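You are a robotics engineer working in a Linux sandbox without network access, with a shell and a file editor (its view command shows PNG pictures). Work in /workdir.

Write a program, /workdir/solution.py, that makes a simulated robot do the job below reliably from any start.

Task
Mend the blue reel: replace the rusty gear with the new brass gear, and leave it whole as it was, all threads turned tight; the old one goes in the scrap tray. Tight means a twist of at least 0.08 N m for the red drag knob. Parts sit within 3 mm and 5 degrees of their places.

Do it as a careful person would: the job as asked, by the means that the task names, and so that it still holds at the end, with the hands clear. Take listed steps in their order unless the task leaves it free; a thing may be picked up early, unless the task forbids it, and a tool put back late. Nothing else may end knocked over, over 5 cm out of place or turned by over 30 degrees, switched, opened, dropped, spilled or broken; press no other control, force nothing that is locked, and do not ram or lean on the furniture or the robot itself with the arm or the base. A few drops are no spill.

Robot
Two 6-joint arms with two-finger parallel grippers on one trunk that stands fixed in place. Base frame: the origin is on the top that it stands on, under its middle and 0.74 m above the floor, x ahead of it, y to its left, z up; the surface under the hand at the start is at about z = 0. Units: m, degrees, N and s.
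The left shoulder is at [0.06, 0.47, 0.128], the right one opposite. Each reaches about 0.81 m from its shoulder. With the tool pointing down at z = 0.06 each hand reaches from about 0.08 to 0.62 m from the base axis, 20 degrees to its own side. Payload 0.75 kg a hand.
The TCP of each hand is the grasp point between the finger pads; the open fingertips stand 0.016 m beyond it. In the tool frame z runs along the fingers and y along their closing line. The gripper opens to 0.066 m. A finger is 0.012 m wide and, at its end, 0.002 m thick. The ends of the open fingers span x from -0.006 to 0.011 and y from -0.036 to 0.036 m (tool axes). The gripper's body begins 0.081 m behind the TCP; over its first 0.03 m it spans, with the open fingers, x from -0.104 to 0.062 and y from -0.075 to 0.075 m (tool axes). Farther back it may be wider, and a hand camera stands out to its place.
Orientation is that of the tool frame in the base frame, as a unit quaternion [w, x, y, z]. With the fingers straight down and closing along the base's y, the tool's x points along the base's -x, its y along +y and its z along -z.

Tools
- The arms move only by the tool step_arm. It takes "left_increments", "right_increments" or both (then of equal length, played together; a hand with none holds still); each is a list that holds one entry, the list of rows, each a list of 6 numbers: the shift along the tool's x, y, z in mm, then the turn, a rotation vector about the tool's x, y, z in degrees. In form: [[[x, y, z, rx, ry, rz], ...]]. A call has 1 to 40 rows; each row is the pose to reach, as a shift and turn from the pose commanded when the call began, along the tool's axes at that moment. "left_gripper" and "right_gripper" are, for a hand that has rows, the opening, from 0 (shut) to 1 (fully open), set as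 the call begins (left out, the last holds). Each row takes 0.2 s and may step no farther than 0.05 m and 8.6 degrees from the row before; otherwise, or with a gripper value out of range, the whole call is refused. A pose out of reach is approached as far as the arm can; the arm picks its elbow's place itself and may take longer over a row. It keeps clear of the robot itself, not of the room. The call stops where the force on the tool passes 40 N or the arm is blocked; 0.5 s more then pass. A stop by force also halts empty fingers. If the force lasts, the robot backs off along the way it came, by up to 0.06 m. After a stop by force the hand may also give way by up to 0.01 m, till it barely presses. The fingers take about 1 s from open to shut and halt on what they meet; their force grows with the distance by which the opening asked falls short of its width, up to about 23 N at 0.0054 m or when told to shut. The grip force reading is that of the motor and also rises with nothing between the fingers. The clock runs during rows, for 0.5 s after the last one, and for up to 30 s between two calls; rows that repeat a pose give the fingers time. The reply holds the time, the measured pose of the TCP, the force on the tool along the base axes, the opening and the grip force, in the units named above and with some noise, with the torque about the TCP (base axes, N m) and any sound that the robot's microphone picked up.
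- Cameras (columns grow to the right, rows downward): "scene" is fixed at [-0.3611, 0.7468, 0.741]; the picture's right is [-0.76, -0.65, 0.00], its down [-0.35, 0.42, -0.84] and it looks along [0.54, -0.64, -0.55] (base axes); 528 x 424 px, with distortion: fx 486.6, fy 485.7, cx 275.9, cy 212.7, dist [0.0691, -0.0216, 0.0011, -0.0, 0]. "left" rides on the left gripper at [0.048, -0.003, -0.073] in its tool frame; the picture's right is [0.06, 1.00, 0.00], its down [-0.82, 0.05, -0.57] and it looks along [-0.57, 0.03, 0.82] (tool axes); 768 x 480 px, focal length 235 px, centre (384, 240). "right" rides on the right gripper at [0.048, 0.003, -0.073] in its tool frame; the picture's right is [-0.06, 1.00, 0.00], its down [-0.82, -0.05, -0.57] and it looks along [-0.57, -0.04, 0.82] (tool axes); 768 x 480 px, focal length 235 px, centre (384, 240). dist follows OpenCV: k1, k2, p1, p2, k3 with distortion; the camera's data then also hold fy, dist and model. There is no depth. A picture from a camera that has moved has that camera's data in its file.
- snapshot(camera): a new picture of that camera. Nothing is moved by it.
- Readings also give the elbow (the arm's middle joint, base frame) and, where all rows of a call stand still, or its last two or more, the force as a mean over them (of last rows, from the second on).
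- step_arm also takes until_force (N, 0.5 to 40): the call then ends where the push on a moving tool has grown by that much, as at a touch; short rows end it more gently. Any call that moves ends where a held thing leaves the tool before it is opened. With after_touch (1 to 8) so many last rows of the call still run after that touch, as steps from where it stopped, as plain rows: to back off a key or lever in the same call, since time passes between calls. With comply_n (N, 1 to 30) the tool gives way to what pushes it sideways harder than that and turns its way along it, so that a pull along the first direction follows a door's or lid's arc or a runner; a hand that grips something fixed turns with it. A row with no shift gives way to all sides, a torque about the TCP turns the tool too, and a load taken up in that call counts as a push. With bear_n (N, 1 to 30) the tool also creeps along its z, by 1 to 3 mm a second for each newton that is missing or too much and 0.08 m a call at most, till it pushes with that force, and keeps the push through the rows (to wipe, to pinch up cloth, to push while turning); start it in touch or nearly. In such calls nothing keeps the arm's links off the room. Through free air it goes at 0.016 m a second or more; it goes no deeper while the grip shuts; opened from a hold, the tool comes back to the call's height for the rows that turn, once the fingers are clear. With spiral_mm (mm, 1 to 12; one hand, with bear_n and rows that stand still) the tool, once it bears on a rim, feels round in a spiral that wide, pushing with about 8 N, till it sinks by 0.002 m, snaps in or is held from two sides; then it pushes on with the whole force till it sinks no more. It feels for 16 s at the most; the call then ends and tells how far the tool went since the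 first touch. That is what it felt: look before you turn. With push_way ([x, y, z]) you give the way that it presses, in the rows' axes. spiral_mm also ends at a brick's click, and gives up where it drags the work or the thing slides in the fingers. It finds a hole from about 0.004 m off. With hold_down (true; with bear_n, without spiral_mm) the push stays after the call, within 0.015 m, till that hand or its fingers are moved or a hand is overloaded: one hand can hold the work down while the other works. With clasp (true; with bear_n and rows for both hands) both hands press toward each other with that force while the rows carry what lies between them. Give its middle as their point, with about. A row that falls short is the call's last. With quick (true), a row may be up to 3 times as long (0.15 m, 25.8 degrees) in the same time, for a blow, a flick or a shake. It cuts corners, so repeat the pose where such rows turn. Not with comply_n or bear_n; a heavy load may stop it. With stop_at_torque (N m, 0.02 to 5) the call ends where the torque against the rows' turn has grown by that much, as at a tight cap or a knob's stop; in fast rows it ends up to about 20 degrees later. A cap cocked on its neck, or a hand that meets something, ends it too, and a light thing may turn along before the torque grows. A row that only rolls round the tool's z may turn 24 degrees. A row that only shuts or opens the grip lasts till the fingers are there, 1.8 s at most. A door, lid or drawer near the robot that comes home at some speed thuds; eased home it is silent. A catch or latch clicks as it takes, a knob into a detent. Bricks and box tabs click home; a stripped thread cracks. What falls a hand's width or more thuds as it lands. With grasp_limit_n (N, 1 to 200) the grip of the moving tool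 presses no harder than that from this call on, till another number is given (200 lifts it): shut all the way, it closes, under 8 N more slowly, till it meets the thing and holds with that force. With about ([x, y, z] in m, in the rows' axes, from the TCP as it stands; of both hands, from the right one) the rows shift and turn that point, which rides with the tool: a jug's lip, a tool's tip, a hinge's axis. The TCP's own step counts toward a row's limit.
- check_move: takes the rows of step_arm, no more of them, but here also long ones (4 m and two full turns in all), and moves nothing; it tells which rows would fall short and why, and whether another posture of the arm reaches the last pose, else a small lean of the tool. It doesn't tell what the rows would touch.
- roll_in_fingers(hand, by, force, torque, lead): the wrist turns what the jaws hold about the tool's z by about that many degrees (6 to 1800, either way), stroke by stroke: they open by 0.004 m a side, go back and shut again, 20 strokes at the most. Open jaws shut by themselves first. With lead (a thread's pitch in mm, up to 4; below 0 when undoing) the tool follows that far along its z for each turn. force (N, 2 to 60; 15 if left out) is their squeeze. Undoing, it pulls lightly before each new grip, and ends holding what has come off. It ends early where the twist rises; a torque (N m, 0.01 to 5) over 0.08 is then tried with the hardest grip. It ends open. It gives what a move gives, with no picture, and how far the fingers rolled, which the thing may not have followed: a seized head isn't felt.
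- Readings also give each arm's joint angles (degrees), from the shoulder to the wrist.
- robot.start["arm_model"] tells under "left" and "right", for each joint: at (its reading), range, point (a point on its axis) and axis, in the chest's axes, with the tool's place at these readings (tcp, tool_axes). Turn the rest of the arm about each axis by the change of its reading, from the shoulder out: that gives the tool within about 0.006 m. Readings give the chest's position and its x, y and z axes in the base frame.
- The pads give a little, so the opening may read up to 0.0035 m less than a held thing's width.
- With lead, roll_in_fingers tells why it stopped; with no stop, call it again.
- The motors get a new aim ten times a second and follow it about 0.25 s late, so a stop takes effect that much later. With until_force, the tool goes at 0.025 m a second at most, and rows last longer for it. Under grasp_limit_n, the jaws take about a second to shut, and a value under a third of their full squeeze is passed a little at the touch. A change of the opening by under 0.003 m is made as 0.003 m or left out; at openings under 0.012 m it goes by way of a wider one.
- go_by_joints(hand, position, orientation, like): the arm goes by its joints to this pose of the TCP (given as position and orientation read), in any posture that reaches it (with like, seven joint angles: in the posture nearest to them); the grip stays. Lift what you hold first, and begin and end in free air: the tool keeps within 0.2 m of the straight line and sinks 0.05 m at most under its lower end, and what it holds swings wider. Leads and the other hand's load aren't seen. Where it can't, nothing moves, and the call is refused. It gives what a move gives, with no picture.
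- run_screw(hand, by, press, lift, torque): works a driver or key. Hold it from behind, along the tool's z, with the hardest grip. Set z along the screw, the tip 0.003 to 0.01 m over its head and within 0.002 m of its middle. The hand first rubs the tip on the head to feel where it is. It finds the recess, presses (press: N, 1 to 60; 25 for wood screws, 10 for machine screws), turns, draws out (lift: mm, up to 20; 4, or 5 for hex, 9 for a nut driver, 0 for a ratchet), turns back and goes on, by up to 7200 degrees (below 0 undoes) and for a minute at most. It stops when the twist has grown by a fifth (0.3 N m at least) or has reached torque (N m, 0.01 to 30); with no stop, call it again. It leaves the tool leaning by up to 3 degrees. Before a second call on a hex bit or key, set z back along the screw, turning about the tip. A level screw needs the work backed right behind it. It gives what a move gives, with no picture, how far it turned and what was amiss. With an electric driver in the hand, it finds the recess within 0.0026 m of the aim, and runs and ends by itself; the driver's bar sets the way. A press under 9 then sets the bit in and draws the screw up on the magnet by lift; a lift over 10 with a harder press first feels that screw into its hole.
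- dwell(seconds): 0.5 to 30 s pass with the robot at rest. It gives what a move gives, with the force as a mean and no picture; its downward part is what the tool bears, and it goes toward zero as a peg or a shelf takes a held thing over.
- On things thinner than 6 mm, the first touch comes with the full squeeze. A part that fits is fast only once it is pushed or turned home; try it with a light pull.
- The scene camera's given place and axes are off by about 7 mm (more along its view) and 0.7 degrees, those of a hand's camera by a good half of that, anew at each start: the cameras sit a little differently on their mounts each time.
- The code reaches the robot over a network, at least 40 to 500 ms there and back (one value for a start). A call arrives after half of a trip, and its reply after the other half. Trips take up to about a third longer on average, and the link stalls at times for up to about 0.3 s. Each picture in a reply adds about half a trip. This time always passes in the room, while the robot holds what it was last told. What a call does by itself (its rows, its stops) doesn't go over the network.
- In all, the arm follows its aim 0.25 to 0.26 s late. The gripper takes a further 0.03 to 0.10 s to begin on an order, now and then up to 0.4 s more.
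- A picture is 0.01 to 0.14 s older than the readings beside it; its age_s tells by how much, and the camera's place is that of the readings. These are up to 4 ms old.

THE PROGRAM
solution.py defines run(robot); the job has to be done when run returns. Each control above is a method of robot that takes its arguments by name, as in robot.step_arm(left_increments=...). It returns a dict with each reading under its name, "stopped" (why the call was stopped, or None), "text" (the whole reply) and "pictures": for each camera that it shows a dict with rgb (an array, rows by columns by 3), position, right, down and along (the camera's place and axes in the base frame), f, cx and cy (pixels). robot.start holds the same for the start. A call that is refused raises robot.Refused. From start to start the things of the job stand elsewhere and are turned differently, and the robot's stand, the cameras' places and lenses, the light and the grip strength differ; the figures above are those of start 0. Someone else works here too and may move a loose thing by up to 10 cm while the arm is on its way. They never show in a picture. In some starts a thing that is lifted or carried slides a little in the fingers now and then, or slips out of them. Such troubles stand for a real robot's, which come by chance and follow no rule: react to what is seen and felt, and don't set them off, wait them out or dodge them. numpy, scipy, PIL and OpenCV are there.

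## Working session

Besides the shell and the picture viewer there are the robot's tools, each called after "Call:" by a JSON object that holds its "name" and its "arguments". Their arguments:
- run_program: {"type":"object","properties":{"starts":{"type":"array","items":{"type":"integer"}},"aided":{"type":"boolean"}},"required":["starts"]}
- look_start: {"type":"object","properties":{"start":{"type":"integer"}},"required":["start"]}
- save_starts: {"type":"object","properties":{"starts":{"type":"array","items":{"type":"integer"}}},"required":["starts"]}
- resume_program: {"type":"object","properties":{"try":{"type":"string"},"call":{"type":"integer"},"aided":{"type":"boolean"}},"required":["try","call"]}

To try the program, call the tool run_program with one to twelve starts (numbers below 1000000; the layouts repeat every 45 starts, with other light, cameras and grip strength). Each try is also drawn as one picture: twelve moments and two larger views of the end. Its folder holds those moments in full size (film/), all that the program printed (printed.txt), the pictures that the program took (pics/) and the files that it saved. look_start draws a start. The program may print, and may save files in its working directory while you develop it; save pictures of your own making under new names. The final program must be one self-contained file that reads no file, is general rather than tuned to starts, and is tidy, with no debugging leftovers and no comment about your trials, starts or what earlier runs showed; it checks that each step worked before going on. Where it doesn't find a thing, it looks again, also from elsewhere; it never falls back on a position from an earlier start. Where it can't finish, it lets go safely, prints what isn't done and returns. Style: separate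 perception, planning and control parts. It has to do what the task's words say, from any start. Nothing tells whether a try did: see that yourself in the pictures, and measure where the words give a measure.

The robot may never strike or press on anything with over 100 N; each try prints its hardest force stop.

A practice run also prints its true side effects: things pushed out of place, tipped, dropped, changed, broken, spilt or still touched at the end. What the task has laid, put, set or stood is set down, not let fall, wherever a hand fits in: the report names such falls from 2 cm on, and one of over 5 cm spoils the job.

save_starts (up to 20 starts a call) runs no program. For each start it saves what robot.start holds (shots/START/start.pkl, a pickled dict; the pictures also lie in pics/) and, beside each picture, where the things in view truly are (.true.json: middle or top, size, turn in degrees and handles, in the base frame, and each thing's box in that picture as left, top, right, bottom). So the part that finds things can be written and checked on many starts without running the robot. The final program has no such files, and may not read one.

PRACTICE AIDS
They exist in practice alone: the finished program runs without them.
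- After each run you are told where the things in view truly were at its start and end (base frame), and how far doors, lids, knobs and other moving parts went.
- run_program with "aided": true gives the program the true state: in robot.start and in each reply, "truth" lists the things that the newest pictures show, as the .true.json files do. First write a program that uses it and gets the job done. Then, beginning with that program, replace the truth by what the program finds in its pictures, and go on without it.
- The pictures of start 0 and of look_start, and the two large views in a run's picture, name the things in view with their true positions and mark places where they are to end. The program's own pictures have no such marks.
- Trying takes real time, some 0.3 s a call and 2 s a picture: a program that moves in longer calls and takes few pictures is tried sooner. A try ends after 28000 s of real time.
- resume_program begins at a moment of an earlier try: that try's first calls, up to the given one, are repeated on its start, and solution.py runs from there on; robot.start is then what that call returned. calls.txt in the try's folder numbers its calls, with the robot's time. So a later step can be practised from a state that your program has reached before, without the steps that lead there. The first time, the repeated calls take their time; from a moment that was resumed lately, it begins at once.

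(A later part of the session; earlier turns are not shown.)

View /workdir/tmp/s150.png

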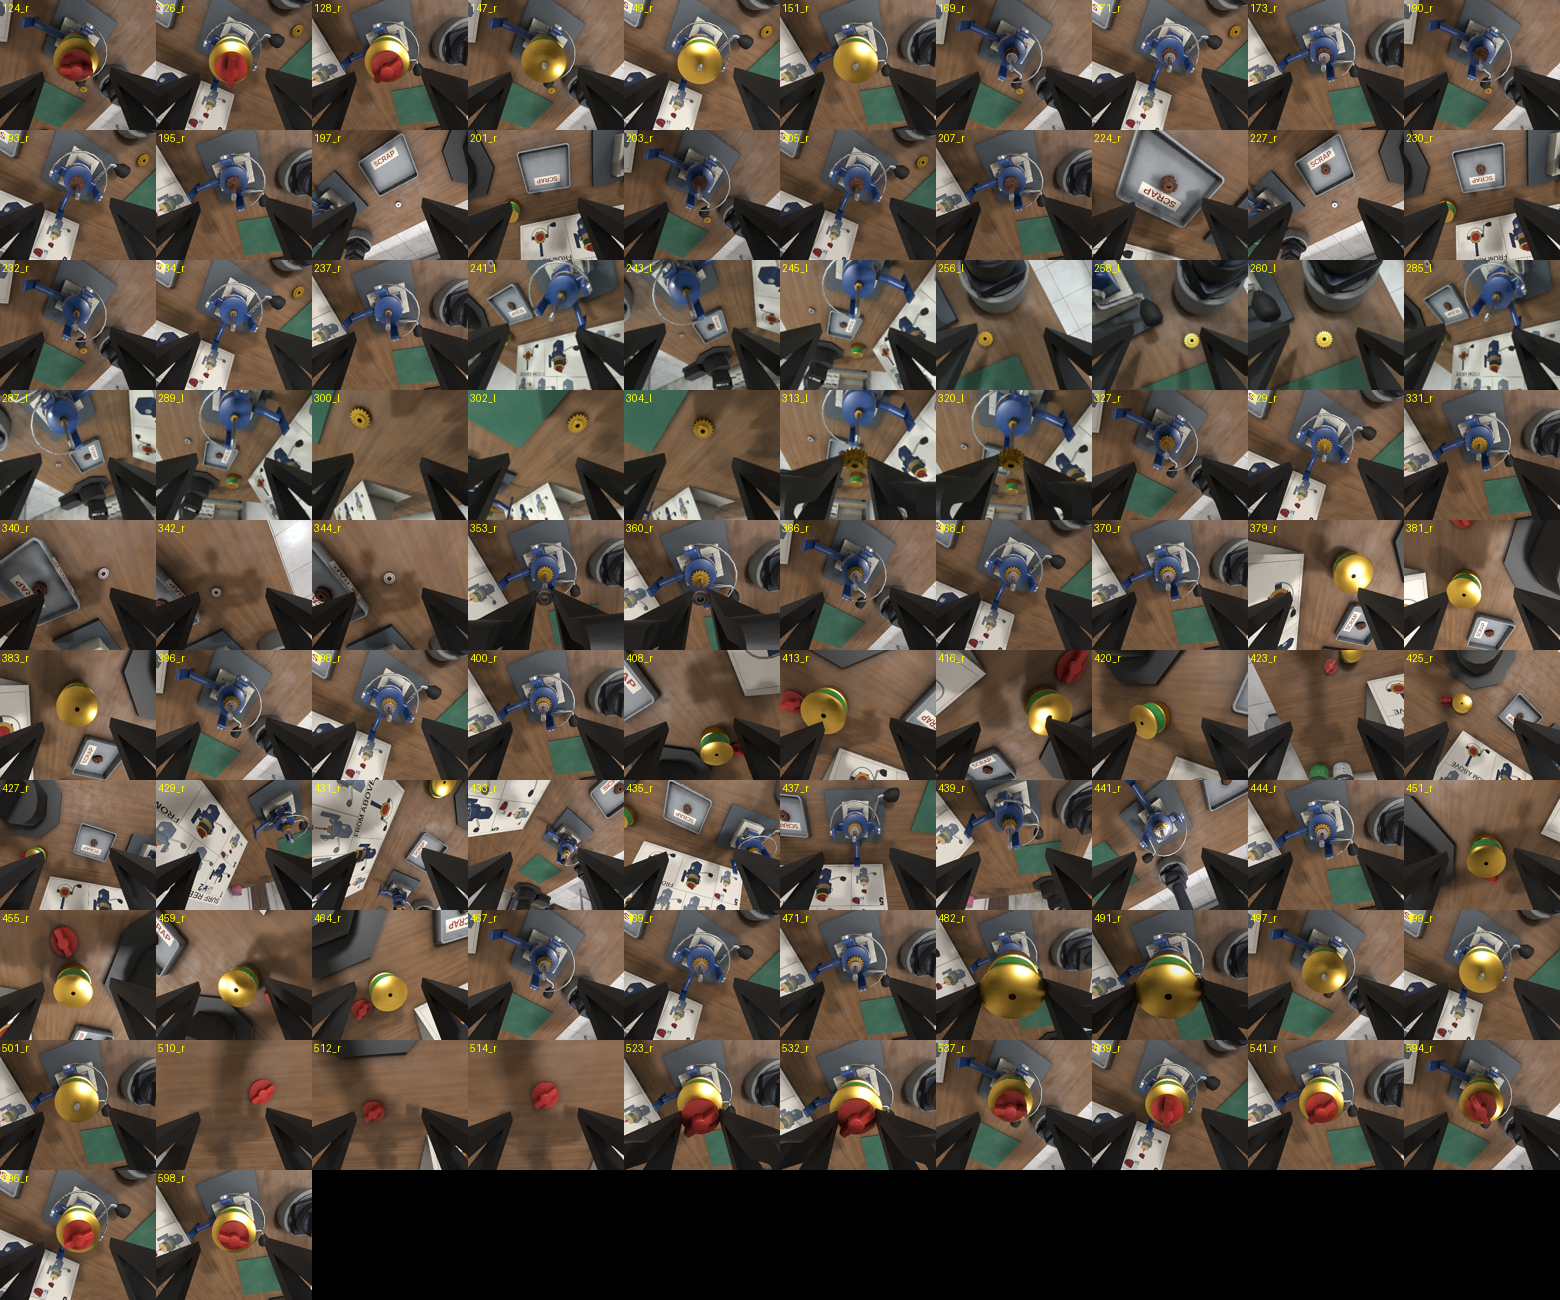

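View /workdir/tmp/s155.png

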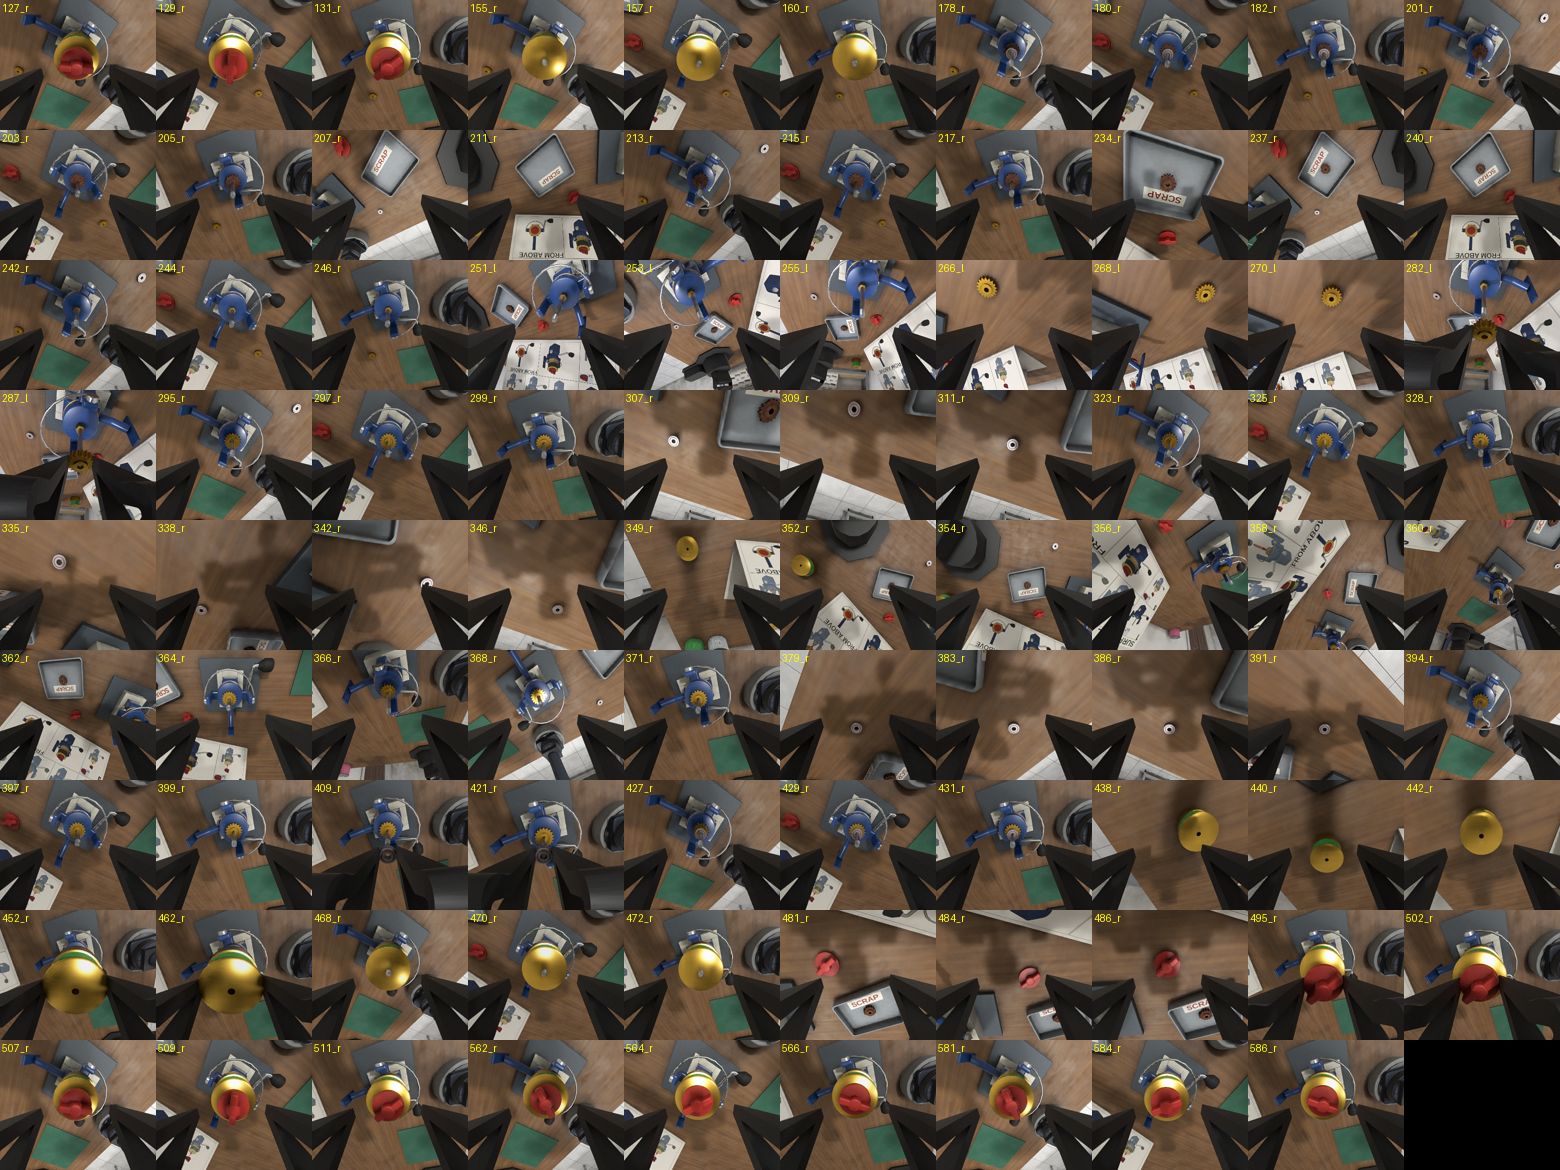

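View /workdir/tmp/s152.png

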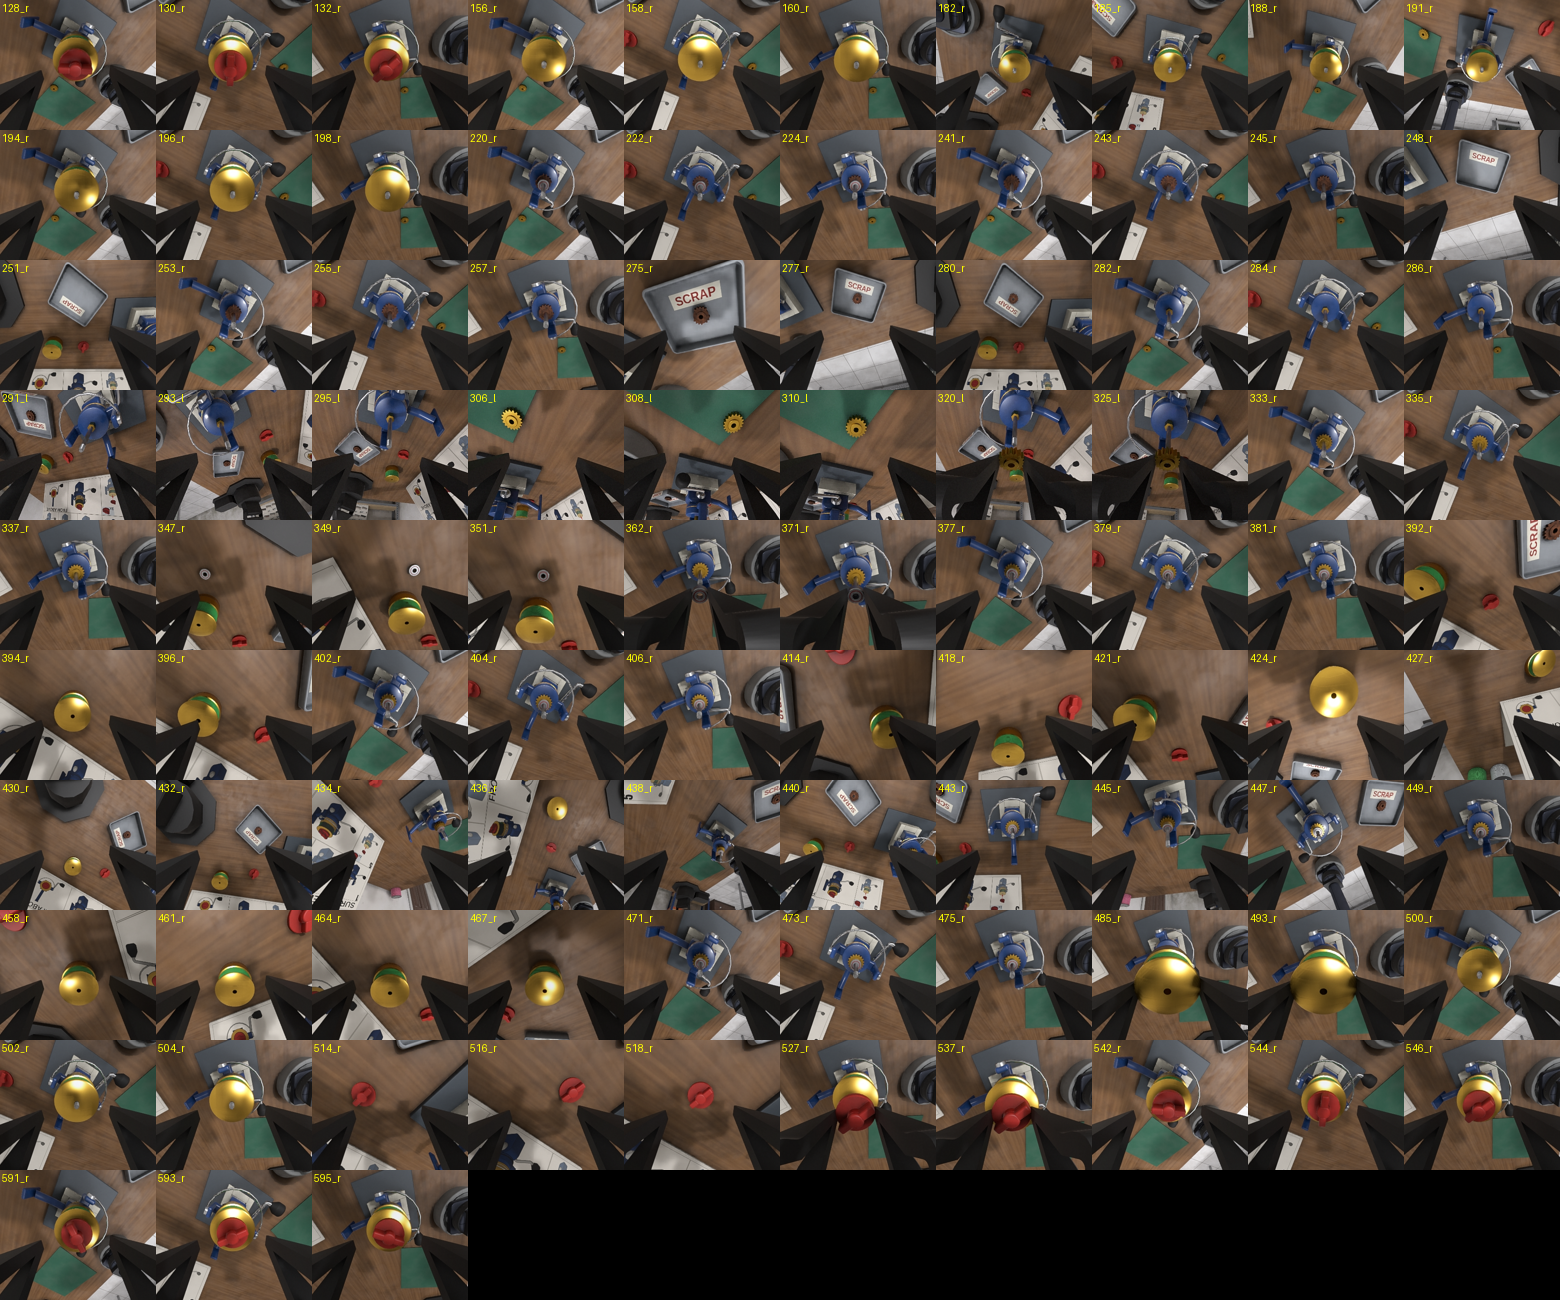

